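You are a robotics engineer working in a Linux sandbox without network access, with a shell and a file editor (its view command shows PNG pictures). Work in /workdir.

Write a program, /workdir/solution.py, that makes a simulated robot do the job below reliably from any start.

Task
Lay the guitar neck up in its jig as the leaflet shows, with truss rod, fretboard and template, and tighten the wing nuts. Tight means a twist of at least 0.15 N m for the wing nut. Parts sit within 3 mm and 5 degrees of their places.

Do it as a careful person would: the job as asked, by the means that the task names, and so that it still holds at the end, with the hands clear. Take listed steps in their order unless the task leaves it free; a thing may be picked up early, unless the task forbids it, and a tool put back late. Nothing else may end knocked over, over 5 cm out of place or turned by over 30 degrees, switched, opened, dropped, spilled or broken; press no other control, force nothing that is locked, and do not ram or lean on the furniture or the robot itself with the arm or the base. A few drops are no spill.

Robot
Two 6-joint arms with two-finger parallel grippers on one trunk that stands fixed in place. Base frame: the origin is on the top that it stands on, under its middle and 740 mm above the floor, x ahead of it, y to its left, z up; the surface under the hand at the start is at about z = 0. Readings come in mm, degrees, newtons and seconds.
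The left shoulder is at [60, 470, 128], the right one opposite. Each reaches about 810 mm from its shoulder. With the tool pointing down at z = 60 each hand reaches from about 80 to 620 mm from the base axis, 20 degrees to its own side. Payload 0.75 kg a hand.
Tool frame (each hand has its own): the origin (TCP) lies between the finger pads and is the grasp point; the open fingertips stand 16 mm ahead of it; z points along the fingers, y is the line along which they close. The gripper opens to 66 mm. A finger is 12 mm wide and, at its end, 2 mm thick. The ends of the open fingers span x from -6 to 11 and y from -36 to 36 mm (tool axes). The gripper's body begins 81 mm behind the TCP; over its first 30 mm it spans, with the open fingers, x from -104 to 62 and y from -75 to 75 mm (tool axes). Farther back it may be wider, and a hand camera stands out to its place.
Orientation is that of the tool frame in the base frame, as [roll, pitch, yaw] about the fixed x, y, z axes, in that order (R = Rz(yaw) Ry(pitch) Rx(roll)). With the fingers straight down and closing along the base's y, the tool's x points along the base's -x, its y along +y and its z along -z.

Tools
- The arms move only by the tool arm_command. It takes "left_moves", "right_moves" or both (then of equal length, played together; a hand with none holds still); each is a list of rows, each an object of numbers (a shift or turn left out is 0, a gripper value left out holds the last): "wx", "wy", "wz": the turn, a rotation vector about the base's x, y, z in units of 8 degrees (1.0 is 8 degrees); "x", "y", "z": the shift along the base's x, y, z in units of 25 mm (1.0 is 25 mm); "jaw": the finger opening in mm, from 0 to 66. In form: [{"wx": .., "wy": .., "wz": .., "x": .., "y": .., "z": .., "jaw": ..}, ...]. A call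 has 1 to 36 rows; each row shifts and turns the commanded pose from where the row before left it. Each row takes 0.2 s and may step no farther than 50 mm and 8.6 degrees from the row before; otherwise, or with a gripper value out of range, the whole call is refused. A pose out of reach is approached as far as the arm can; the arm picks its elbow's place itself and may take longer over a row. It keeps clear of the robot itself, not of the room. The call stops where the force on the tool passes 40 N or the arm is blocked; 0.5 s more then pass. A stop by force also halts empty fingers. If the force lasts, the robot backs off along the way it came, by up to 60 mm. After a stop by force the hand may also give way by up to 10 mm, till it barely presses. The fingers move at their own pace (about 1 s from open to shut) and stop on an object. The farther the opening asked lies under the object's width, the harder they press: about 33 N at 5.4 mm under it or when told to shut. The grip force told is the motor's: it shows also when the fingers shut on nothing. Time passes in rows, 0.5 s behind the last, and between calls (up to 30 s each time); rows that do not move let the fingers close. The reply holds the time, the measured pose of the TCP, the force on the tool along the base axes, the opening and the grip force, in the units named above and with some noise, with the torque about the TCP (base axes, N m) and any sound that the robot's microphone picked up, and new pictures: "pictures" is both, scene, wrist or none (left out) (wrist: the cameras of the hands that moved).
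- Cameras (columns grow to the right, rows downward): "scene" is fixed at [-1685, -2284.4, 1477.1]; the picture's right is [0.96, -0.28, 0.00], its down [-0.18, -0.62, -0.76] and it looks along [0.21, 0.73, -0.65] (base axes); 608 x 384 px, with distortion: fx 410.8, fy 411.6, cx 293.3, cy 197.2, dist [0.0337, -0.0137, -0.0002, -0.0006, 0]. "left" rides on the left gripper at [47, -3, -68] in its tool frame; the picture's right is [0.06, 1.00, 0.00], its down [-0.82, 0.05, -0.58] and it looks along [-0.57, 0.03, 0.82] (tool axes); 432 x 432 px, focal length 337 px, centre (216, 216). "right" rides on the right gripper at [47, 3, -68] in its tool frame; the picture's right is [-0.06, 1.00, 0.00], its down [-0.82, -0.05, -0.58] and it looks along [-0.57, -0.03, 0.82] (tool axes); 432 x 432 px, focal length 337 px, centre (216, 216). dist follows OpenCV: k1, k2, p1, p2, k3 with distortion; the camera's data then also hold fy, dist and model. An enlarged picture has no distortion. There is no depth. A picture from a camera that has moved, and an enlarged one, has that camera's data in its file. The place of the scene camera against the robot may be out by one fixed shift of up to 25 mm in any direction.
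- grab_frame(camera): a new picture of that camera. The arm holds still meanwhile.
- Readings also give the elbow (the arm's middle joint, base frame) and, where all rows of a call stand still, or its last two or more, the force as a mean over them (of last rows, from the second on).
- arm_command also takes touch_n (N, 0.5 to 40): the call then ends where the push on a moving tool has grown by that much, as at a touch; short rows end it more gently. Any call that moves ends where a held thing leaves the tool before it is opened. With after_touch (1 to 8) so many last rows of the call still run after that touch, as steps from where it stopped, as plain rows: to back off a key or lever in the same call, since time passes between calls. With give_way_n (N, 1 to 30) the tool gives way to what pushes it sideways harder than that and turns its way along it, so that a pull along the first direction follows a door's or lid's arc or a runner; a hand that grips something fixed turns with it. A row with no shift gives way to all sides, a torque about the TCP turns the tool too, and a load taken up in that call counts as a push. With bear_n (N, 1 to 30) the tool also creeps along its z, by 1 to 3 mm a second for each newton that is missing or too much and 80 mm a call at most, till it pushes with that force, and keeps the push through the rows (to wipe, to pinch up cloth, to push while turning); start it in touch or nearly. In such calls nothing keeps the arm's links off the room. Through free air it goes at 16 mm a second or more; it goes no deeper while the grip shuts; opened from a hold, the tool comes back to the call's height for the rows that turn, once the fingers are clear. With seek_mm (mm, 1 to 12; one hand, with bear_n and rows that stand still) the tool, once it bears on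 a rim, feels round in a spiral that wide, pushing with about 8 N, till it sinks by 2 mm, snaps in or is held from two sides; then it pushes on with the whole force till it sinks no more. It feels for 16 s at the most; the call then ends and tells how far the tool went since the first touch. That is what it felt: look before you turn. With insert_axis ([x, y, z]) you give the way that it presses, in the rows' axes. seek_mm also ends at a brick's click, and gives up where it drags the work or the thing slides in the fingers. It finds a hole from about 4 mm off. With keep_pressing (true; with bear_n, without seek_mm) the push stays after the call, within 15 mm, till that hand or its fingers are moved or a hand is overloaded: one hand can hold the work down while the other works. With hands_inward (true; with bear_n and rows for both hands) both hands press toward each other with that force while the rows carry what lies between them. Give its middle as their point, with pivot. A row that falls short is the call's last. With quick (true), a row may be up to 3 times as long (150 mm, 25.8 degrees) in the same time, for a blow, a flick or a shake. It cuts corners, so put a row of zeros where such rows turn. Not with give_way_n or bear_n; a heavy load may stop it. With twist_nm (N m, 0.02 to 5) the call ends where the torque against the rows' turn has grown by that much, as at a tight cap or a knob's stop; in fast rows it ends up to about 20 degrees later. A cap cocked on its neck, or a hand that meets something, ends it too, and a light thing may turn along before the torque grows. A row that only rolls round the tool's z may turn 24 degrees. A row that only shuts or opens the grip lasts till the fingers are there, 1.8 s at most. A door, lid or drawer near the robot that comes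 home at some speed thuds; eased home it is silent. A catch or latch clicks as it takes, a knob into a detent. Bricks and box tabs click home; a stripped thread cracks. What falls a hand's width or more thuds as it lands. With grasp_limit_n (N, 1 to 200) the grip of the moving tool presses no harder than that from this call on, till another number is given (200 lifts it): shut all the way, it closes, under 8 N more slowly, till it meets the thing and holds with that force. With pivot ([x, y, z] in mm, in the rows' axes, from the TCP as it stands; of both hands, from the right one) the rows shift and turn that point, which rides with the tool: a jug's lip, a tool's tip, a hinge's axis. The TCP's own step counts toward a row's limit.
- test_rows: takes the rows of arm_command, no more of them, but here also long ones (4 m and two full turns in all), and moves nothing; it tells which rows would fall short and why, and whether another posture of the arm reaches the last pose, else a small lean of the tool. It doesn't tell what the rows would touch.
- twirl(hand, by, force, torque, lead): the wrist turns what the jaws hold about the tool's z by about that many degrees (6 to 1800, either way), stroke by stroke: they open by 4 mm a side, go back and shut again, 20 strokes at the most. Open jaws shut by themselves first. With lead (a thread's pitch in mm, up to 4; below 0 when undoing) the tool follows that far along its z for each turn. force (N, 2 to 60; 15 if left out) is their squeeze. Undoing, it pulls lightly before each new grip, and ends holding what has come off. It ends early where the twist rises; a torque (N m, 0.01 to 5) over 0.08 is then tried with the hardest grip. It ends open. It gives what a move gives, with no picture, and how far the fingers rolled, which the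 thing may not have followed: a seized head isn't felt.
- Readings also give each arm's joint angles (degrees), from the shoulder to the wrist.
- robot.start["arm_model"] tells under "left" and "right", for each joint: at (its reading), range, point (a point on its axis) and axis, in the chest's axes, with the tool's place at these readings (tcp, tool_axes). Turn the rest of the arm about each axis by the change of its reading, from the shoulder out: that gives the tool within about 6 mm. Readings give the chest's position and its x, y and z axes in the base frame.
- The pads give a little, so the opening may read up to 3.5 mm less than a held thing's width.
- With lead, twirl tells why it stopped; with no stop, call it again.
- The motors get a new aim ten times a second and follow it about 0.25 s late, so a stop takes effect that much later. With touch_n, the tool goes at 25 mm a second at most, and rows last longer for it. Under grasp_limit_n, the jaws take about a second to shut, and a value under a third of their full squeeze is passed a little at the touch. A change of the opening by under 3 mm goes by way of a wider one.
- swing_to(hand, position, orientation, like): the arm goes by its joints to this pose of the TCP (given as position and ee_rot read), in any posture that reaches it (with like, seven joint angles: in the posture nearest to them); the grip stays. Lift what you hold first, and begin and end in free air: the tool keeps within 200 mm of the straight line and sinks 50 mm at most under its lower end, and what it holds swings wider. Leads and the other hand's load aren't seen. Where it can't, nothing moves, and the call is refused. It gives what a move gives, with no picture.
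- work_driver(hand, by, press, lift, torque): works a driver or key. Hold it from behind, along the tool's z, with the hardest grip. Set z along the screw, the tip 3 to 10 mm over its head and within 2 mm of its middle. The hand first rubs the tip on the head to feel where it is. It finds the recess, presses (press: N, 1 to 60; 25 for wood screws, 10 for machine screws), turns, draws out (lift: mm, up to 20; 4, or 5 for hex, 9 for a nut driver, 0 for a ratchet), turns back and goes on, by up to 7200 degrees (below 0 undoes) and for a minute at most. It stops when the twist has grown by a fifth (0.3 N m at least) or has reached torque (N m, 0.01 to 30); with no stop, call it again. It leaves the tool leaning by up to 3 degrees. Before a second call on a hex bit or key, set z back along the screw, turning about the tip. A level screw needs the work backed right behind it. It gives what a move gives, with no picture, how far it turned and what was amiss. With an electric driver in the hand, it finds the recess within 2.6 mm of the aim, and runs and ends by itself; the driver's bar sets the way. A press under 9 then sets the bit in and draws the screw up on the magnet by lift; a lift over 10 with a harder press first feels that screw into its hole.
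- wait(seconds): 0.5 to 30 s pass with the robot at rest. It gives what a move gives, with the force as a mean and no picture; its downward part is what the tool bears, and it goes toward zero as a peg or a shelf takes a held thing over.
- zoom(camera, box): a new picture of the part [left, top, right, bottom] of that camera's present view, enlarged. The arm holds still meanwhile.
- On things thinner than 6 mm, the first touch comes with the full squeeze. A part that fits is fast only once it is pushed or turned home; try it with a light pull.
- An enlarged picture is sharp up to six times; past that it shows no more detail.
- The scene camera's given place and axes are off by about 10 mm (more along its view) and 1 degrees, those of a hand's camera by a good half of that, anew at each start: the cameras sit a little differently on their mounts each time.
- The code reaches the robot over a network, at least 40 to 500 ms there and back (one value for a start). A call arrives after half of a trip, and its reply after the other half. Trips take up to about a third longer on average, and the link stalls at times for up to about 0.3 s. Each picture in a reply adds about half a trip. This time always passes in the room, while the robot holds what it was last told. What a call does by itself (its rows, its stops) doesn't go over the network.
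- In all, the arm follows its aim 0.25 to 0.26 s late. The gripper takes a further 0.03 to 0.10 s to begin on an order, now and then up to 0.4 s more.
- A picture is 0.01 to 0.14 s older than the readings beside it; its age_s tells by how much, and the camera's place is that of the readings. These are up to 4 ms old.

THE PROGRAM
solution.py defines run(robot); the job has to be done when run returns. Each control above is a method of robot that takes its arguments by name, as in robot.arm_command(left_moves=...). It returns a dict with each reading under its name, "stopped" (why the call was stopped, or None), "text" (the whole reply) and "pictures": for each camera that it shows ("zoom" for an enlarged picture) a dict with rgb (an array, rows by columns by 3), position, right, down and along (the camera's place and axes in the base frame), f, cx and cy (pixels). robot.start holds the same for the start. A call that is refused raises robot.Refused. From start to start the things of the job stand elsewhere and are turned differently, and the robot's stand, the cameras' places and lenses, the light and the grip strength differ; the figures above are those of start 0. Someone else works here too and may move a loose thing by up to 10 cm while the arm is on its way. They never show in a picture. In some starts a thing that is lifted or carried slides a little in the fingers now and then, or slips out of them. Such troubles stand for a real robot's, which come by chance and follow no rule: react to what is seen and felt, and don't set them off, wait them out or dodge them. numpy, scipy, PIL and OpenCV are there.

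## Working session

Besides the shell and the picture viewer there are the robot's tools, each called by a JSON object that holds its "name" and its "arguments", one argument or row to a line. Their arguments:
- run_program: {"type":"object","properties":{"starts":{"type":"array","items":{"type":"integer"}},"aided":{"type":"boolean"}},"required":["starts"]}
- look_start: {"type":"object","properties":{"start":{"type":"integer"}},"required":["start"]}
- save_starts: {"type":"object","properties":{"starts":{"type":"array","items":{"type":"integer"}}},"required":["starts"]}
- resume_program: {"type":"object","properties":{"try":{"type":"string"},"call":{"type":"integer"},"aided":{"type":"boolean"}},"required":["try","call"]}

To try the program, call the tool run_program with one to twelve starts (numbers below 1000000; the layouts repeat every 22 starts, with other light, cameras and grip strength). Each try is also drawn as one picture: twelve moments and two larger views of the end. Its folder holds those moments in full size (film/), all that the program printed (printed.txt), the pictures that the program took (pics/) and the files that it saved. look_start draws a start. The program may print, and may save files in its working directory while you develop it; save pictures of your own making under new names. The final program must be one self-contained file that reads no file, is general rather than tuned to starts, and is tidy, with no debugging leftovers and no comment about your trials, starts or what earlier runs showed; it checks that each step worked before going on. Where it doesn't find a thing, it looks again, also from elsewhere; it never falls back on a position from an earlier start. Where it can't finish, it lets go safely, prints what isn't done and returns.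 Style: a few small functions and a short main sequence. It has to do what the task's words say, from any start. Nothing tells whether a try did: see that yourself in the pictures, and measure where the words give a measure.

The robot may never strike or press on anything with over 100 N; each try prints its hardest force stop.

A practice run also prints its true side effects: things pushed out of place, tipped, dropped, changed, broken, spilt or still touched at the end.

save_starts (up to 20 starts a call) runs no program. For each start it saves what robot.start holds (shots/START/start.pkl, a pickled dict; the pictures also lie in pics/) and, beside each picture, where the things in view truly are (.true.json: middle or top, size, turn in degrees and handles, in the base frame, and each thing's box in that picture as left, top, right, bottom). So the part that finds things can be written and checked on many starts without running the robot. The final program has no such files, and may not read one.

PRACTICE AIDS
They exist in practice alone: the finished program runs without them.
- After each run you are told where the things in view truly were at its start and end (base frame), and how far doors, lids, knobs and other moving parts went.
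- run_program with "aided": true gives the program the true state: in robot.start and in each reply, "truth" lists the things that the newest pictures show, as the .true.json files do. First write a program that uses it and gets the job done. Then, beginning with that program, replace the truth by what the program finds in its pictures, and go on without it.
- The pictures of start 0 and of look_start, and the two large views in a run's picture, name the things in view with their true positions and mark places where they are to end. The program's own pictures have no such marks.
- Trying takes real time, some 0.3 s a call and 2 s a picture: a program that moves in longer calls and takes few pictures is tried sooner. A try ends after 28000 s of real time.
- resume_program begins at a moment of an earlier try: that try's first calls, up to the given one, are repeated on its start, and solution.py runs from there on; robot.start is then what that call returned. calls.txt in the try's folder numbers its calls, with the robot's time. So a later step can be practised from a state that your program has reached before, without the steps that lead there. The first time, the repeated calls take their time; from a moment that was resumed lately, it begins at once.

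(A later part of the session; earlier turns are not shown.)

```bash
cd /workdir; ls; ls src dev; wc -l src/*; cat src/a_geometry.py
```

```text
dev
mont.py
ov.py
pics
runs
shots
solution.py
src
start0
tab.py
dev:
align.py
ba.pkl
ba.py
base.py
cams.pkl
cl0.pkl
cl22.pkl
cl44.pkl
cl66.pkl
data.py
e1.py
e2.py
e3.py
e4.py
e5.py
e6.py
e7.py
lib.py
obs.pkl
plot.py
shapes0.py
sv0.pkl
sv1.pkl
sv10.pkl
sv2.pkl
sv3.pkl
sv4.pkl
sv5.pkl
sv6.pkl
sv7.pkl
sv8.pkl
sv9.pkl
t1.py
t10.py
t2.py
t3.py
t4.py
t5.py
t6.py
t7.py
t8.py
t9.py
tpl.npy
u1.py
u2.py
u3.py
u4.py
u5.py
vis.py

src:
a_geometry.py
b_shapes.py
c_vision.py
d_world.py
  124 src/a_geometry.py
  230 src/b_shapes.py
  217 src/c_vision.py
  123 src/d_world.py
  694 total
"""Lays a guitar neck up in its jig.

The hand cameras match edge models of the parts. One Kalman filter holds the places of the parts, on the bench
or in a hand, together with the errors of the arms' readings and of the cameras' mounts. Lengths are in mm.
"""
import cv2
import numpy as np
from scipy.linalg import block_diag, eigvalsh
from scipy.spatial import ConvexHull
from scipy.spatial.transform import Rotation

inv, norm = np.linalg.inv, np.linalg.norm
SIDE = {'left': 1, 'right': -1}
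OTHER = {'left': 'right', 'right': 'left'}


class Trouble(Exception):
    """A step cannot be finished."""


# ---------------------------------------------------------------- poses and kinematics

def rot(axes, degrees):
    return Rotation.from_euler(axes, degrees, degrees=True).as_matrix()


def pose(position, turn=np.eye(3)):
    T = np.eye(4)
    T[:3, :3], T[:3, 3] = turn, position
    return T


def flat(x, y, z, yaw=0):
    return pose([x, y, z], rot('z', yaw))


def raised(T, height):
    return flat(0, 0, height) @ T


def yaw_of(T):
    return np.degrees(np.arctan2(T[1, 0], T[0, 0]))


def tilt_of(T):
    return np.degrees(np.arccos(np.clip(T[2, 2], -1, 1)))


def apply(T, points):
    return np.asarray(points, float) @ T[:3, :3].T + T[:3, 3]


def moved(T, twist):
    """T shifted by twist[:3] and turned about its own origin by the rotation vector twist[3:]."""
    return pose(T[:3, 3] + twist[:3], cv2.Rodrigues(np.array(twist[3:6], float))[0] @ T[:3, :3])


def twist_to(T, start):
    return np.r_[T[:3, 3] - start[:3, 3], Rotation.from_matrix(T[:3, :3] @ start[:3, :3].T).as_rotvec()]


def lever(A, B):
    """Turns a twist about the origin of A into the same twist about the origin of B."""
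    L = np.eye(6)
    L[:3, 3:] = np.cross(np.eye(3), B[:3, 3] - A[:3, 3]).T
    return L


def spread(shift, turn):
    """Standard deviations of a twist, from mm and degrees."""
    return np.r_[np.broadcast_to(shift, 3), np.radians(np.broadcast_to(turn, 3))]


DOWN = pose([0, 0, 0], np.diag([-1., 1, -1]))
JOINTS = [0, 1, 3, 4, 5, 6]


class Chain:
    """Kinematics of one arm, in degrees."""

    def __init__(self, start, hand):
        model, chest = start['arm_model'][hand], np.array(start['chest position'])
        self.home, self.limits, self.points, axes = (np.array(model[key], float)[JOINTS]
                                                     for key in ('at', 'range', 'point', 'axis'))
        self.points += chest
        self.axes = axes / norm(axes, axis=1, keepdims=True)
        self.tool = pose(model['tcp'] + chest, Rotation.from_matrix(np.transpose(model['tool_axes'])).as_matrix())

    def forward(self, q):
        """The tool's pose and its twist per degree of each joint."""
        T, axes, points = np.eye(4), [], []
        for axis, point, angle in zip(self.axes, self.points, np.radians(q - self.home)):
            axes.append(T[:3, :3] @ axis)
            points.append(apply(T, point))
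            R = cv2.Rodrigues(axis * angle)[0]
            T = T @ pose(point - R @ point, R)
        T = T @ self.tool
        return T, np.radians(np.hstack([np.cross(axes, T[:3, 3] - points), axes]).T)

    def guess(self, T):
        q = np.r_[self.home[0], 15, 90, 0, 75, 0]
        now, then = (X[:3, 3] - 200 * X[:3, 2] - self.points[0] for X in (self.tool, T))
        q[0] += np.degrees(np.arctan2(np.cross(now, then) @ self.axes[0], now[:2] @ then[:2]))
        F, J = self.forward(q)
        q[5] = yaw_of(inv(F) @ T) * np.sign(J[3:, 5] @ F[:3, 2])
        return q

    def inverse(self, T, seed=None):
        """Joint angles for a pose, and by how many mm they miss it."""
        q = self.guess(T) if seed is None else np.array(seed, float)
        weights = np.r_[1, 1, 1, 200, 200, 200]
        for _ in range(30):
            F, J = self.forward(q)
            miss, J = twist_to(T, F) * weights, J * weights[:, None]
            if norm(miss) < .01:
                break
            step = np.linalg.solve(J.T @ J + .01 * np.eye(6), J.T @ miss)
            q += step * min(1, 20 / abs(step).max())
            q[:5] = np.clip(q[:5], *self.limits[:5].T)
        if seed is None:
            q[5] = (q[5] + 180) % 360 - 180
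        return q, norm(miss)
```

```bash
cd /workdir; cat src/b_shapes.py
```

```text
# ---------------------------------------------------------------- what the parts look like

# Mean and spread of log(red / green), log(blue / green) and log brightness, all against the bench.
COLOURS = dict(
    bench=([0, 0, 0], [.04, .04, .25]), wood=([.2, -.2, 0], [.035, .045, .25]),
    pine=([.255, -.31, -.05], [.035, .055, .25]), maple=([.13, -.13, .33], [.04, .05, .17]),
    red=([.62, -.05, -.15], [.17, .08, .3]), teal=([-.2, .06, .08], [.06, .04, .25]),
    blue=([-.35, .58, -.28], [.13, .17, .3]), brown=([.22, -.05, -.45], [.06, .05, .22]),
    white=([.04, .04, .42], [.04, .04, .17]), orange=([.44, -.65, -.1], [.07, .14, .3]),
    brass=([.3, -.95, -.2], [.17, .45, .5]), steel=([0, .03, 0], [.08, .12, .8]),
    black=([.03, .03, -1.5], [.1, .12, .45]))
COLOUR = {name: k for k, name in enumerate(COLOURS)}
COLOUR_MEAN, COLOUR_SPREAD = np.float32(list(COLOURS.values())).transpose(1, 0, 2)
RIM, CREASE, HOLE, ROUND = range(4)


def rectangle(x, y, length, width):
    return [(x + i * length / 2, y + j * width / 2) for i, j in ((-1, -1), (1, -1), (1, 1), (-1, 1))]


def circle(x, y, radius, corners=16):
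    return [(x + radius * np.cos(a), y + radius * np.sin(a)) for a in np.arange(corners) * 2 * np.pi / corners]


class Shape:
    """Edge points, coloured spots and convex solids of a part. Its origin lies in its underside."""

    def __init__(self):
        self.edges = np.zeros((0, 14))    # point, outward, tangent, way to the opposite edge, colour, kind
        self.spots = np.zeros((0, 5))     # point, colour, weight (below 0: must not have that colour)
        self.solids = []

    def line(self, a, b, outward, colour, kind=RIM, depth=(0, 0, 0)):
        a, b = np.array(a, float), np.array(b, float)
        count = max(1, int(norm(b - a) / 1.5 - .77))
        rest = np.r_[outward, (b - a) / norm(b - a), depth, COLOUR[colour], kind]
        rows = np.c_[np.linspace(a, b, count + 2)[1:-1], np.tile(rest, (count, 1))]
        self.edges = np.vstack([self.edges, rows])

    def outline(self, corners, z, colour, kind=RIM, depth=0, skip=(), frame=np.eye(3)):
        corners = np.c_[corners, np.full(len(corners), z)] @ frame.T
        for k, (a, b) in enumerate(zip(corners, np.roll(corners, -1, 0))):
            if k not in skip:
                outward = np.cross(b - a, frame[:, 2]) / norm(b - a) * (-1 if kind == HOLE else 1)
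                self.line(a, b, outward, colour, kind, frame[:, 2] * depth)

    def solid(self, corners, low, high, frame=np.eye(3)):
        self.hull(np.array([(*corner, z) for corner in corners for z in (low, high)]) @ frame.T)

    def hull(self, points):
        self.solids.append(np.unique(ConvexHull(points).equations.round(5), axis=0))

    def slab(self, corners, low, high, colour, skip=()):
        """A flat piece that is told by its upper edges."""
        self.outline(corners, high, colour, CREASE, low - high, skip)

    def lump(self, corners, low, high, colour, skip=(), frame=np.eye(3)):
        """A piece that is told by its silhouette."""
        self.outline(corners, high, colour, RIM, low - high, skip, frame)
        self.outline(corners, low, colour, RIM, high - low, skip, frame)
        self.solid(corners, low, high, frame)

    def cylinder(self, a, b, radius, colour):
        for side in (radius, -radius):
            self.line(a, b, (0, 0, 0), colour, ROUND, (side, 0, 0))

    def paint(self, points, colour, weight=1):
        self.spots = np.vstack([self.spots, [(*point, COLOUR[colour], weight) for point in points]])

    def paint_rims(self, colour, count, inside=3, outside=6, weight=1):
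        """Spots just inside and outside the upper edges of that colour."""
        rows = self.edges[(self.edges[:, 12] == COLOUR[colour]) & (self.edges[:, 13] < HOLE) & (self.edges[:, 11] <= 0)]
        rows = rows[np.linspace(0, len(rows) - 1, count).astype(int)]
        self.paint(rows[:, :3] - inside * rows[:, 3:6], colour, weight)
        self.paint(rows[:, :3] + outside * rows[:, 3:6], colour, -.7 * weight)


JIG_TOP, NECK_THICK, HEAD_THICK, BOARD_THICK, BAR_THICK, BLOCK_THICK, REST_TOP = 17, 21.8, 15.8, 6, 16, 18, 12
STUD_TOP, PIN_LENGTH = 75, 26
STUDS = [(-205, 46), (-205, -46), (-5, 46), (-5, -46)]
PIN_HOLES = [(-302.5, 16), (82.5, -14)]
PEGS = [(165.5, 0), (243.5, 10)]
BOARD_X, TEMPLATE_X = -93, 229.5
INLAYS = [(199, 222, 19, -14.9), (131.35, 151.7, 19.6, -15.6), (71.1, 89.6, 20.4, -17.2), (17.6, 34, 20.9, -17.7),
          (-30.2, -15.5, 21.4, -18.2), (-92.2, -79.9, 21.9, -18.6), (-144.4, -134, 22.4, -19.5),
          (-174.3, -165.25, 22.6, -19), (-201.1, -193, 22.9, -19.4)]
TEMPLATE = [(-86, -23), (-74, -24), (-40, -36), (79, -1), (86, 10), (72, 22.5), (18, 25.5), (-28, 31), (-46, 34),
            (-64, 26), (-86, 23)]
WING = [(7, 2), (12, 5), (17, 13.5), (16.5, 18), (11.5, 18), (5, 10)]
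HUB = (7, 10, 3.2)


def jig_shape():
    s = Shape()
    s.slab(rectangle(0, 0, 699.8, 124.4), 0, JIG_TOP, 'wood')
    s.solid(rectangle(0, 0, 699.8, 124.4), 0, JIG_TOP)
    stops = [(336.9, 0, 17.75, 39.3), (-336.9, 0, 17.75, 39.3)]
    stops += [(x, y * side, 29.5, 15) for x, y in ((-290.2, 37.2), (100.1, 35.5)) for side in (1, -1)]
    for stop in stops:
        s.lump(rectangle(*stop), JIG_TOP, JIG_TOP + 9, 'red')
    for x, y in STUDS:
        s.cylinder((x, y, JIG_TOP + 6), (x, y, STUD_TOP - 2), 3, 'steel')
        s.outline(circle(x, y, 2.8, 10), STUD_TOP - 1, 'steel', depth=-9)
        s.outline(circle(x, y, 7), JIG_TOP + 2, 'steel', depth=-2)
    s.paint_rims('wood', 70)
    s.paint_rims('red', 30, 5, 7, 2)
    return s


def neck_shape():
    s = Shape()
    shaft = [(-327.5, -28.9), (142.5, -24.45), (142.5, 24.45), (-327.5, 28.9)]
    head = [(142.5, -24.45), (167.4, -42), (327.5, -42), (327.5, 42), (167.4, 42), (142.5, 24.45)]
    s.slab(shaft, 0, NECK_THICK, 'maple')
    s.slab(head, 0, HEAD_THICK, 'teal', skip=[5])
    s.solid(shaft, 0, NECK_THICK)
    s.solid(head, 0, HEAD_THICK)
    slot = [(-309.2, 5.3), (-282.1, 5.3), (-282.1, 3.65), (123.5, 3.65)]
    s.outline([(x, -y) for x, y in slot] + slot[::-1], NECK_THICK, 'maple', HOLE)
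    for x, y in PIN_HOLES:
        s.outline(circle(x, y, 3.33), NECK_THICK, 'maple', HOLE)
    for x, y in PEGS:
        s.cylinder((x, y, HEAD_THICK + 1), (x, y, 25), 3, 'steel')
        s.outline(circle(x, y, 3, 10), 25, 'steel', depth=-9)
    s.paint_rims('maple', 50, 5)
    s.paint_rims('teal', 30, 5)
    return s


def rod_shape():
    s = Shape()
    s.lump(rectangle(12, 0, 404, 5.6), 0, 8.6, 'blue', skip=[3])
    s.cylinder((-213, 0, 4.5), (-191, 0, 4.5), 4.4, 'brass')
    s.outline(circle(0, 4.5, 4.4), -214, 'brass', depth=24, frame=rot('xz', [90, 90]))
    s.paint_rims('blue', 60, 2.8, 9)
    s.paint([(x, 0, 8.6) for x in (-209, -202, -195)], 'bench', -5)
    s.paint([(x, 0, 8.6) for x in (-209, -202, -195, 220, 226)], 'blue', -3)
    s.paint([(x, 0, 8.6) for x in (-220, -226, 220, 226)], 'bench', 2)
    return s


def board_shape():
    s = Shape()
    corners = [(-232.5, -27), (232.5, -22.5), (232.5, 22.5), (-232.5, 27)]
    s.slab(corners, 0, BOARD_THICK, 'brown')
    s.solid(corners, 0, BOARD_THICK)
    for x, y in PIN_HOLES:
        s.outline(circle(x - BOARD_X, y, 3.32), BOARD_THICK, 'brown', HOLE)
    for start, end, base, tip in INLAYS:
        s.outline([(start, tip), (end, base), (start, base)], BOARD_THICK, 'white')
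        s.paint([(start + (end - start) / 3, y, BOARD_THICK) for y in (7, 14)], 'white', 2)
    s.paint_rims('brown', 60)
    return s


def template_shape():
    s = Shape()
    s.slab(TEMPLATE, 0, BOARD_THICK, 'white')
    s.solid(TEMPLATE, 0, BOARD_THICK)
    for x, y in ((-64, 0), (14, 10)):
        s.outline(circle(x, y, 6.3), BOARD_THICK, 'red')
        s.paint([(*p, BOARD_THICK) for p in circle(x, y, 4.7, 4)], 'red', 2)
    s.paint_rims('white', 50)
    return s


def bar_shape():
    s = Shape()
    s.slab(rectangle(0, 0, 24, 116), 0, BAR_THICK, 'orange')
    s.solid(rectangle(0, 0, 24, 116), 0, BAR_THICK)
    for y in (46, -46):
        s.outline(circle(0, y, 3.83), BAR_THICK, 'orange', HOLE)
    s.paint_rims('orange', 40, 4, 12)
    return s


def block_shape():
    s = Shape()
    s.slab(rectangle(0, 0, 32, 90), 0, BLOCK_THICK, 'pine')
    s.solid(rectangle(0, 0, 32, 90), 0, BLOCK_THICK)
    s.paint_rims('pine', 40, 4, 12)
    return s


def pin_shape():
    s = Shape()
    s.cylinder((0, 0, 1.5), (0, 0, PIN_LENGTH - 1.5), 3, 'brass')
    for z, depth in ((PIN_LENGTH - .6, -20), (.6, 20)):
        s.outline(circle(0, 0, 2.6, 10), z, 'brass', depth=depth)
    s.paint([(0, 0, z) for z in range(12, 26, 2)], 'brass')
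    s.paint([(*p, z) for p in circle(0, 0, 8, 6) for z in (14, 24)], 'brass', -.4)
    return s


def nut_shape():
    s = Shape()
    radius, height, bore = HUB
    s.lump(circle(0, 0, radius), 0, height, 'steel')
    s.outline(circle(0, 0, bore), height, 'steel', HOLE)
    for yaw in (0, 180):
        s.lump(WING, -1.75, 1.75, 'steel', skip=[len(WING) - 1], frame=rot('xz', [90, yaw]))
    s.paint([(0, 0, height - 1)], 'black', 5)
    s.paint([(*p, height) for p in circle(0, 0, 5.5, 6)], 'steel', .5)
    s.paint([(x * side, 0, z) for x, z in ((10, 10), (13, 13), (14.5, 17)) for side in (1, -1)], 'steel')
    s.paint([(x, y * side, 8) for x, y in ((-14, 13), (0, 17), (14, 13)) for side in (1, -1)], 'steel', -1)
    s.paint([(26 * side, 0, 14) for side in (1, -1)], 'steel', -1)
    return s


def finger_shape(opening):
    """Both fingers in the tool's frame, with the edges that the hand's camera sees."""
    s = Shape()
    for side in (1, -1):
        ridge_tip, ridge, tip_near, tip_far, far, root = (np.array([x, (y + opening / 2) * side, z]) for x, y, z in (
            (7.4, 2.2, 17), (14.75, 17.5, -19), (6.45, 0, 17), (-2.35, 0, 17), (-19, 4.6, -29), (20, 6, -45)))
        s.line(ridge_tip, ridge, (0, 0, 1), 'black')
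        s.line(tip_far, tip_near, (0, -side, 0), 'black')
        s.line(far, tip_far, (0, -side, 0), 'black')
        s.hull([ridge_tip, 2 * ridge - ridge_tip, tip_near, tip_far, 1.4 * far - .4 * tip_far, root])
    return s


SHAPES = dict(jig=jig_shape(), neck=neck_shape(), rod=rod_shape(), board=board_shape(), template=template_shape(),
              bar=bar_shape(), block=block_shape(), pin=pin_shape(), nut=nut_shape())


def kind_of(part):
    return part.split()[0]
```

```bash
cd /workdir; cat src/c_vision.py
```

```text
# ---------------------------------------------------------------- matching shapes to pictures

def log_colours(rgb):
    logs = np.log(np.float32(rgb) + 4)
    return np.dstack([logs[..., 0] - logs[..., 1], logs[..., 2] - logs[..., 1], logs.mean(-1)])


def bench_colour(images):
    """The commonest near-grey colour."""
    pixels = np.vstack([log_colours(cv2.blur(rgb, (3, 3))).reshape(-1, 3) for rgb in images])
    pixels = pixels[(pixels[:, 2] > 4.3) & (pixels[:, 2] < 5.45)]
    counts = cv2.GaussianBlur(np.histogram2d(*pixels[:, :2].T, bins=60, range=[[-.3, .3]] * 2)[0], (0, 0), 2)[:38]
    peak = np.array(np.unravel_index(counts.argmax(), counts.shape)) / 100 - .295
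    return np.float32(np.median(pixels[abs(pixels[:, :2] - peak).max(1) < .05], 0))


def misfit(seen, colours):
    """Squared distance of pixels from these colours; where the picture is burnt out the hue counts less."""
    slack = COLOUR_SPREAD[colours] + seen[..., 3:] * np.float32([.1, .03, .05])
    return (((seen[..., :3] - COLOUR_MEAN[colours]) / slack) ** 2).sum(-1)


class Picture:
    """A hand camera's picture, with the state of the arm that took it."""

    def __init__(self, data, hand, joints, opening, bench):
        self.hand, self.joints, self.fingers = hand, joints, finger_shape(opening)
        self.f, self.centre, self.size = data['f'], np.array([data['cx'], data['cy']]), len(data['rgb'])
        rgb = cv2.GaussianBlur(np.float32(data['rgb']), (0, 0), .6)
        self.colours = np.dstack([log_colours(rgb) - bench, np.clip(rgb.max(-1) / 10 - 24.2, 0, 1)])
        grey = (abs(self.colours[..., :2]).max(-1) < .04) & (abs(self.colours[..., 2]) < .5)
        if grey.mean() > .05:
            self.colours[..., 2] -= .7 * np.median(self.colours[grey, 2])
        self.maps = {}

    def project(self, points):
        return points[..., :2] / np.maximum(points[..., 2:], 1) * self.f + self.centre

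    def slopes(self, points, origin):
        """Pixels by which points move, per twist about origin."""
        shift = np.dstack([np.tile(np.eye(2), (len(points), 1, 1)), -points[:, :2] / points[:, 2:]])
        shift *= self.f / points[:, 2:, None]
        return np.dstack([shift, np.cross((points - origin)[:, None], shift)])

    def classes(self):
        """Per pixel, how much it looks like each material. Steel is told by grey detail, black by a dark dot."""
        likely = np.exp(-misfit(self.colours[..., None, :], slice(None)) / 2) / COLOUR_SPREAD.prod(1)
        likely[..., COLOUR['steel']] /= 10
        shares = likely / (likely.sum(-1, keepdims=True) + .05)
        light = np.ascontiguousarray(self.colours[..., 2])
        detail = light - (cv2.medianBlur(np.uint8(np.clip(light * 50 + 150, 0, 255)), 41) / 50 - 3)
        grey = np.exp(-(norm(cv2.blur(self.colours[..., :2], (5, 5)), axis=-1) / .14) ** 4)
        shares[..., COLOUR['steel']] = grey * np.clip(cv2.blur(abs(detail), (3, 3)) / .15 - .3, 0, 1)
        filled = cv2.morphologyEx(light, cv2.MORPH_CLOSE, cv2.getStructuringElement(cv2.MORPH_ELLIPSE, (17, 17)))
        shares[..., COLOUR['black']] = np.clip((filled - light) / .5 - .4, 0, 1)
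        robot = cv2.morphologyEx(np.uint8(light < -.8), cv2.MORPH_OPEN, np.ones((19, 19), np.uint8))
        return np.float32((shares - .3) * (cv2.dilate(robot, np.ones((9, 9), np.uint8)) == 0)[..., None])

    def likeness(self, pixels, colours, blur=0):
        """How much the pixels look like these colours: from -0.3 to 0.7, and 0 where they cannot be seen."""
        if not self.maps:
            self.maps[0] = np.pad(self.classes(), ((1, 1), (1, 1), (0, 0)))
        if blur not in self.maps:
            self.maps = {0: self.maps[0], blur: cv2.blur(self.maps[0], (blur, blur), borderType=cv2.BORDER_REPLICATE)}
        cells = np.clip(pixels + 1, 0, self.size + 1).astype(int)
        return self.maps[blur][cells[..., 1], cells[..., 0], colours]


def hidden(points, solids):
    """Which points, in the camera's frame, lie behind a solid."""
    ends = points * (1 - 4 / norm(points, axis=1, keepdims=True))
    behind = np.zeros(len(points), bool)
    for planes in solids:
        rate = ends @ planes[:, :3].T + 1e-9
        cut = -planes[:, 3] / rate
        behind |= np.where(rate < 0, cut, 0).max(1) < np.where(rate > 0, cut, 1).min(1).clip(None, 1)
    return behind


def visible_edges(picture, shape, T, solids):
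    """The shape's edge points that show when it lies at T in the camera's frame, some 4 px apart."""
    rows = shape.edges
    point, (outward, tangent, depth) = apply(T, rows[:, :3]), (rows[:, k:k + 3] @ T[:3, :3].T for k in (3, 6, 9))
    kind, colour = rows[:, 13], rows[:, 12].astype(int)
    curved = kind == ROUND
    across = np.cross(tangent[curved], point[curved])
    outward[curved] = across / norm(across, axis=1, keepdims=True) * rows[curved, 9:10]
    point[curved] += outward[curved]
    pixel = picture.project(point)
    normal = (picture.project(point + tangent / 10) - pixel)[:, ::-1] * [1, -1]
    normal *= np.sign(((picture.project(point + outward / 10) - pixel) * normal).sum(1))[:, None]
    normal /= norm(normal, axis=1, keepdims=True) + 1e-9
    flank = ((picture.project(point + depth) - pixel) * normal).sum(1)
    shows = (flank < .7) | curved | (kind == CREASE) & (flank > 3.5)
    k = np.flatnonzero(shows & (point[:, 2] > 20) & (abs(pixel - picture.size / 2) < picture.size / 2 - 4).all(1))
    cell = np.c_[pixel[k] // 4, (np.arctan2(*normal[k].T) * 2 / np.pi + .3) % 4 // 1] @ [1, 500, 250000]
    k = k[np.unique(cell, return_index=True)[1]]
    k = k[~hidden(point[k], solids)]
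    darker = (kind == CREASE) & (flank > 1) | (kind == HOLE)
    return pixel[k], normal[k], picture.slopes(point[k], T[:3, 3]), colour[k], darker[k]


def find_edges(picture, pixel, normal, colour, darker, reach):
    """Along each normal: how well each step of colour suits the edge, and how far out it lies."""
    steps = np.arange(-reach - 3, reach + 3.01, .5)
    grid = pixel[:, None] + normal[:, None] * steps[:, None] - .5
    along = (normal[:, ::-1] * [1, -1])[:, None]
    seen = sum(cv2.remap(picture.colours, *np.float32(grid + along * k).transpose(2, 0, 1), cv2.INTER_LINEAR,
                         borderMode=cv2.BORDER_REPLICATE) for k in (-1, 0, 1)) / 3

    def at(values, shift):
        return values[:, 6 + shift:len(steps) - 6 + shift]

    strange, seen = misfit(seen, colour[:, None]), seen[..., :3]
    rgb = np.exp(seen @ np.float32([[2, -1, -1], [-1, -1, 2], [3, 3, 3]]) / 3)
    slope = norm(at(rgb, 1) - at(rgb, -1), axis=-1)
    before, after = np.roll(slope, 1, 1), np.roll(slope, -1, 1)
    contrast = norm((at(seen, 3) - at(seen, -3)) * [2, 2, 1], axis=-1)
    leaves = np.where(darker[:, None], at(seen, 4)[..., 2] < at(seen, -4)[..., 2] - .08,
                      (at(strange, 4) > at(strange, -4) + 1.5) | (colour == COLOUR['steel'])[:, None])
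    merit = ((slope >= before) & (slope > after) & leaves) * np.clip(contrast / .3 - .3, 0, 1)
    merit /= 1 + (np.minimum(at(strange, -4), at(strange, -6)) / 12) ** 3
    merit[:, [0, -1]] = 0
    fraction = (before - after) / 4 / np.minimum(before - 2 * slope + after, -1e-6)
    return merit, steps[6:-6] + np.clip(fraction, -.3, .3), at(seen, 0)[..., 2].max(1) < -.95


def rough_fit(picture, shape, T, prior, solids, blur):
    """The twist, drawn from the prior, that best puts the shape's spots on their colours."""
    points = apply(T, shape.spots[:, :3])
    shows = (points[:, 2] > 30) & ~hidden(points, solids)
    shows &= (abs(picture.project(points) - picture.size / 2) < .6 * picture.size).all(1)
    points, colours, weights = points[shows], shape.spots[shows, 3].astype(int), shape.spots[shows, 4]
    pixel, slopes = picture.project(points), picture.slopes(points, T[:3, 3])
    mean, cov, random = np.zeros(6), prior, np.random.default_rng(0)
    for blur in [b for b in (25, 17, 11, 7) if b <= blur] + [5, 5, 5]:
        tries = random.multivariate_normal(mean, cov, 1500, check_valid='ignore')
        score = picture.likeness(pixel + np.tensordot(tries, slopes, (1, 2)), colours, blur) @ weights
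        best = tries[np.argsort((tries @ inv(prior) * tries).sum(1) / 4 - score)[:50]]
        mean, cov = best.mean(0), np.cov(best.T) * 1.5
    return mean


def fit(picture, shape, T, prior, solids):
    """Fits a shape expected at T. Gives the information on its twist (matrix and vector) and the share of the edges
    that agree, taken in the direction where it is least; None if too little of the shape should show."""
    slopes = visible_edges(picture, shape, T, solids)[2]
    if len(slopes) < 12:
        return None
    doubt = np.sqrt(np.percentile((slopes @ prior * slopes).sum(2).max(1), 80))
    twist, reach = np.zeros(7), np.clip(2.5 * doubt + 2, 4, 44)
    if doubt > 6 and len(shape.spots):
        twist[:6], reach = rough_fit(picture, shape, T, prior, solids, doubt * 1.5), 12
    stiffness = block_diag(inv(prior), 6)       # the seventh unknown is by how many px all edges seem to swell
    for reach in np.geomspace(reach, 3, 2 + int(np.log2(reach / 3))).round():
        pixel, normal, both_ways, colour, darker = visible_edges(picture, shape, moved(T, twist), solids)
        if len(pixel) < 12:
            return None
        merit, offset, covered = find_edges(picture, pixel, normal, colour, darker, reach)
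        slopes, rows = np.c_[np.einsum('ni,nij->nj', normal, both_ways), ~darker], np.arange(len(pixel))
        offset += (slopes[:, :6] @ twist[:6])[:, None]
        for width in np.geomspace(reach / 1.5, reach / 4, 4):
            weight = merit / (1 + ((offset - (slopes @ twist)[:, None]) / width) ** 2) ** 2
            pick = weight.argmax(1)
            matrix, vector = (slopes.T * weight[rows, pick]) @ slopes, slopes.T @ (weight * offset)[rows, pick]
            twist = np.linalg.solve(matrix + stiffness, vector)
    agree = (merit[rows, pick] > .15) & (abs(offset[rows, pick] - slopes @ twist) < 1.5)
    if (agree | ~covered).sum() < 12:
        return None
    floor = 2 * np.einsum('nij,nik->jk', both_ways, both_ways) / len(pixel) + 1e-3 * np.eye(6)
    share = eigvalsh(*(slopes[k, :6].T @ slopes[k, :6] + floor for k in (agree, agree | ~covered)))[0]
    swell = matrix[:6, 6] / (matrix[6, 6] + stiffness[6, 6])
    return matrix[:6, :6] - np.outer(swell, matrix[6, :6]), vector[:6] - swell * vector[6], min(share, agree.mean() * 2)


def mosaic(views, grid, layers, blur):
    """For each (height, colour), a map over the grid of x and y of how well it suits the sharpest picture."""
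    maps, best = {layer: np.zeros(grid.shape[:2], np.float32) for layer in layers}, np.zeros(grid.shape[:2])
    for picture, camera in views:
        for k, (z, colour) in enumerate(layers):
            points = apply(inv(camera), np.dstack([grid, np.full(best.shape, z)]))
            pixels = picture.project(points)
            if k == 0:
                sharpness = picture.f * (camera[2, 3] - z) / norm(points, axis=-1) ** 3
                better = (sharpness > best) & (points[..., 2] > 30) & (picture.likeness(pixels, 0) != 0)
                best[better] = sharpness[better]
            maps[z, colour][better] = picture.likeness(pixels[better], int(colour), blur)
    return maps


def search(views, shape, height, area):
    """Where in the area (low x, low y, high x, high y) a shape may lie level at that height: a list of (score, pose),
    best first. A full match scores about 1."""
    spots, weights = shape.spots, shape.spots[:, 4] / (np.where(shape.spots[:, 4] > 0, .7, -.3) @ shape.spots[:, 4])
    radius = norm(spots[:, :2], axis=1).max()
    cell = np.clip(radius / 30, 1.5, 3.5)
    margin = int(radius / cell) + 2
    xs, ys = (np.arange(area[k] - margin * cell, area[k + 2] + margin * cell, cell) for k in (0, 1))
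    layers = [(round(height + z), colour) for z, colour in spots[:, 2:4]]
    maps = mosaic(views, np.dstack(np.meshgrid(xs, ys, indexing='ij')), sorted(set(layers)), 3)
    rows, columns = len(xs) - 2 * margin, len(ys) - 2 * margin
    best, best_yaw = np.full((rows, columns), -1.), np.zeros((rows, columns))
    for yaw in np.arange(0, 360, min(12, 130 * cell / radius)):
        score = np.zeros((rows, columns), np.float32)
        cells = np.int32(np.round(spots[:, :2] @ rot('z', yaw)[:2, :2].T / cell)) + margin
        for (i, j), layer, weight in zip(cells, layers, weights):
            cv2.scaleAdd(maps[layer][i:i + rows, j:j + columns], weight, score, score)
        best_yaw[score > best] = yaw
        best = np.maximum(best, score)
    found, apart = [], int(22 / cell)
    while len(found) < 10 and best.max() > 0:
        i, j = np.unravel_index(best.argmax(), best.shape)
        found.append((best[i, j], flat(xs[i + margin], ys[j + margin], height, best_yaw[i, j])))
        best[max(i - apart, 0):i + apart, max(j - apart, 0):j + apart] = 0
    return found
```

```bash
cd /workdir; cat src/d_world.py; cat dev/lib.py; cat dev/u2.py
```

```text
# ---------------------------------------------------------------- where things are

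OFFSET_SPREAD = np.array([.6, 1.5, 2.5, 1.5, 2, 3])      # degrees between the joints and their readings
PLAY_SPREAD = np.array([.06, .1, .15, .15, .2, .15])     # the part of that which changes with posture and load
GOOD = .35                                               # share of edges that makes a match


def given_mount(hand):
    return pose([47, -3 * SIDE[hand], -68], rot('xyz', [-35.07, 0, 90 - 3.41 * SIDE[hand]]))


class World:
    """A tree of frames (bench, hands, cameras, parts) with one covariance over all their errors."""

    def __init__(self, chains, joints):
        self.chains, self.joints = chains, joints
        self.value, self.parent, self.slot, self.cov = {}, {}, {}, np.zeros((0, 0))
        for hand in SIDE:
            self.put((hand, 'offset'), np.zeros(6), OFFSET_SPREAD)
            self.put((hand, 'play'), np.zeros(6), PLAY_SPREAD)
            self.put((hand, 'camera'), given_mount(hand), spread(5, .6), hand)

    def put(self, name, value, deviations, parent=None):
        """Enters a thing, or forgets what was known of it."""
        if name not in self.slot:
            self.slot[name] = slice(len(self.cov), len(self.cov) + 6)
            self.cov = np.pad(self.cov, (0, 6))
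        self.value[name], self.parent[name] = value, parent
        self.cov[self.slot[name]] = self.cov[:, self.slot[name]] = 0
        self.loosen(name, deviations)

    def loosen(self, name, deviations, axes=np.eye(3)):
        axes = block_diag(axes, axes)
        self.cov[self.slot[name], self.slot[name]] += axes * np.square(deviations) @ axes.T

    def parts(self):
        return [name for name in self.value if isinstance(name, str)]

    def offsets(self, hand):
        return self.value[hand, 'offset'] + self.value[hand, 'play']

    def follow(self, hand, joints, change=0):
        """Takes new joint readings; the farther the arm went, the less of its play is still known."""
        keep, slot = np.exp(-norm(joints - self.joints[hand]) / 40 - change - .01), self.slot[hand, 'play']
        self.joints[hand] = joints
        self.value[hand, 'play'] *= keep
        self.cov[slot] *= keep
        self.cov[:, slot] *= keep
        self.loosen((hand, 'play'), PLAY_SPREAD * np.sqrt(1 - keep ** 2))

    def frame(self, name):
        """A thing's pose in the base frame, and its twist per error of the state."""
        slopes = np.zeros((6, len(self.cov)))
        if name is None:
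            return np.eye(4), slopes
        if name in SIDE:
            T, J = self.chains[name].forward(self.joints[name] + self.offsets(name))
            slopes[:, self.slot[name, 'offset']] = slopes[:, self.slot[name, 'play']] = J
            return T, slopes
        base, slopes = self.frame(self.parent[name])
        T = base @ self.value[name]
        slopes = lever(base, T) @ slopes
        slopes[:, self.slot[name]] += block_diag(base[:3, :3], base[:3, :3])
        return T, slopes

    def relative(self, name, to):
        (T, slopes), (base, base_slopes) = self.frame(name), self.frame(to)
        return inv(base) @ T, block_diag(base[:3, :3], base[:3, :3]).T @ (slopes - lever(base, T) @ base_slopes)

    def __getitem__(self, name):
        return self.frame(name)[0]

    def attach(self, name, parent):
        """From now on the thing moves with that parent."""
        self.value[name], slopes = self.relative(name, parent)
        self.parent[name], change = parent, np.eye(len(self.cov))
        change[self.slot[name]] = slopes
        self.cov = change @ self.cov @ change.T

    def learn(self, slopes, matrix, vector):
        gain = self.cov @ slopes.T @ inv(matrix @ slopes @ self.cov @ slopes.T + np.eye(len(matrix)))
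        step = gain @ vector
        self.cov -= gain @ matrix @ slopes @ self.cov
        self.cov = (self.cov + self.cov.T) / 2
        for name, value in self.value.items():
            self.value[name] = moved(value, step[self.slot[name]]) if value.ndim == 2 else value + step[self.slot[name]]

    def assume(self, name, to, T, deviations):
        """Takes it as known that a thing lies at T against another."""
        now, slopes = self.relative(name, to)
        self.learn(slopes, np.diag(deviations ** -2.), twist_to(T, now) / deviations ** 2)

    def solids(self, picture, part):
        """All that can hide a part's edges, as planes in the camera's frame; other things count a little larger."""
        camera = self[picture.hand, 'camera']
        things = [(SHAPES[kind_of(name)], name) for name in self.parts()] + [(picture.fingers, picture.hand)]
        views = [(shape, inv(self[name]) @ camera, -.3 if name == part else .8) for shape, name in things]
        return [planes @ view - [0, 0, 0, grow] for shape, view, grow in views for planes in shape.solids]

    def match(self, picture, name, shape, solids):
        """Learns from a shape in a picture. Gives the share of its edges found, or None if too few should show."""
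        T, slopes = self.relative(name, (picture.hand, 'camera'))
        noise = np.diag(spread(.12, .04) ** 2)
        result = fit(picture, shape, T, slopes @ self.cov @ slopes.T + noise, solids)
        if result is None:
            return None
        matrix, vector, share = result
        if share > GOOD:
            damping = inv(np.eye(6) + matrix @ noise)
            self.learn(slopes, damping @ matrix, damping @ vector)
        return share

    def see(self, picture, parts=None):
        """Learns from all parts in a picture, the large and well-known ones first."""
        self.follow(picture.hand, picture.joints)
        parts = sorted(parts or self.parts(), key=lambda part: list(SHAPES).index(kind_of(part)))
        return {part: self.match(picture, part, SHAPES[kind_of(part)], self.solids(picture, part)) for part in parts}

    def camera_of(self, picture):
        tool = self.chains[picture.hand].forward(picture.joints + self.value[picture.hand, 'offset'])[0]
        return tool @ self.value[picture.hand, 'camera']


import glob,pickle,time,json,sys
for _f in sorted(glob.glob('/workdir/src/[a-y]_*.py')): exec(compile(open(_f).read(),_f,'exec'))
np.set_printoptions(precision=2,suppress=True,linewidth=200)
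def save(name,im): cv2.imwrite('/workdir/pics/'+name,np.ascontiguousarray(im[...,::-1]))
def tile(ims,c):
    ims=list(ims)
    while len(ims)%c: ims.append(np.zeros_like(ims[0]))
    return np.vstack([np.hstack(ims[i:i+c]) for i in range(0,len(ims),c)])
def cam_pose(p): return pose(p['position'],Rotation.from_matrix(np.array([p['right'],p['down'],p['along']]).T).as_matrix())
def old(run):
    log=pickle.load(open(f'/workdir/runs/{run}/log.pkl','rb'));ch={h:Chain(log[0][2],h) for h in SIDE};raw=[]
    for i,(n,k,r) in enumerate(log):
        if 'left_position' in r: last=r
        for c,p in (r.get('pictures') or {}).items():
            h=k.get('camera') if c=='zoom' else c
            if h!='scene': raw.append((p,h,last,c=='zoom',i))
    bench={h:bench_colour([p['rgb'] for p,g,_,z,_ in raw if g==h and not z]) for h in SIDE};P=[]
    for p,h,r,z,i in raw:
        q=ch[h].inverse(cam_pose(p)@inv(given_mount(h)),np.array(r[h+'_joint angles'])[JOINTS])[0]
        pic=Picture(p,h,q,r[h+'_width'],bench[h]);pic.rgb=p['rgb'];pic.zoom=z;pic.i=i;P.append(pic)
    return World(ch,{h:ch[h].home.copy() for h in SIDE}),P
def overlay(w,pic,z=1.,text='',parts=None):
    im=cv2.resize(pic.rgb,None,fx=z,fy=z,interpolation=cv2.INTER_CUBIC)
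    for n in (parts or w.parts())+[pic.hand]:
        sh=pic.fingers if n in SIDE else SHAPES[kind_of(n)]
        px,nm,sl,col,dk=visible_edges(pic,sh,w.relative(n,(pic.hand,'camera'))[0],[] if n in SIDE else w.solids(pic,n))
        if not len(px): continue
        m,o,_=find_edges(pic,px,nm,col,dk,3);ok=((m>.15)&(abs(o)<1.5)).any(1)
        for u,g in zip(px,ok): cv2.circle(im,tuple(np.int32(u*z*8-4)),6,(0,255,0) if g else (255,0,255),-1,cv2.LINE_AA,3)
    im=np.ascontiguousarray(im[::-1,::-1]);cv2.putText(im,text,(3,12),0,.42,(255,255,0),1);return im
def truth(s):
    out={}
    for f in glob.glob(f'/workdir/shots/{s}/pics/*.true.json'):
        d=json.load(open(f))
        for t in (d if isinstance(d,list) else d['things']): out[(t['name'],tuple(t['centre']))]=t
    return out
from lib import *
from multiprocessing import Pool
NM=dict(neck='routed neck blank',rod='truss rod',board='drilled fretboard',template='peghead template',bar='clamp bar',block='pin block',nut='wing nut')
H=dict(neck=0,rod=12,board=12,template=12,bar=0,block=0,nut=0)
def one(s):
    w,P=old(f'005_start{s}');out=[f'== {s}']
    for p in P: w.follow(p.hand,p.joints);w.match(p,p.hand,p.fingers,[])
    P=P[2:]
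    f=search([(p,w.camera_of(p)) for p in P],SHAPES['jig'],0,(250,-300,500,300))
    w.put('jig',f[0][1],spread([20,20,.01],[.01,.01,3]));out[0]+=f' jig {f[0][0]:.2f} '+str([v and round(float(v),2) for p in P for v in w.see(p).values()])
    tr=truth(s)
    for k in NM:
        views=[(p,w.camera_of(p)) for p in P];t=time.time()
        pick=search(views,SHAPES[k],H[k],(60,-560,700,680) if k!='nut' else (60,150,700,680));t=time.time()-t
        n=dict(bar=2,nut=4).get(k,1)
        for i,c in enumerate(pick[:n]):
            if c[0]>.45: w.put(f'{k} {i}',c[1],spread([6,6,.2],[.1,.1,4 if k!='nut' else 15]))
        if k=='neck':
            for p in P: w.see(p)
        T=[(*map(int,v['centre'][:2]),int(v['yaw'])) for (nm,_),v in tr.items() if nm==NM[k]]
        out.append(f'{k} {t:.0f}s '+' '.join(f'{c[0]:.2f}:{c[1][0,3]:.0f},{c[1][1,3]:.0f},{yaw_of(c[1]):.0f}' for c in pick[:n+1])+f' T{T}'.replace(' ',''))
    for p in P: w.see(p)
    for p in P: p.maps={}
    pickle.dump((w,P),open(f'sv{s}.pkl','wb'))
    return ' | '.join(out)
if __name__=='__main__':
    cv2.setNumThreads(1)
    for o in Pool(2).map(one,range(11)): print(o)
```

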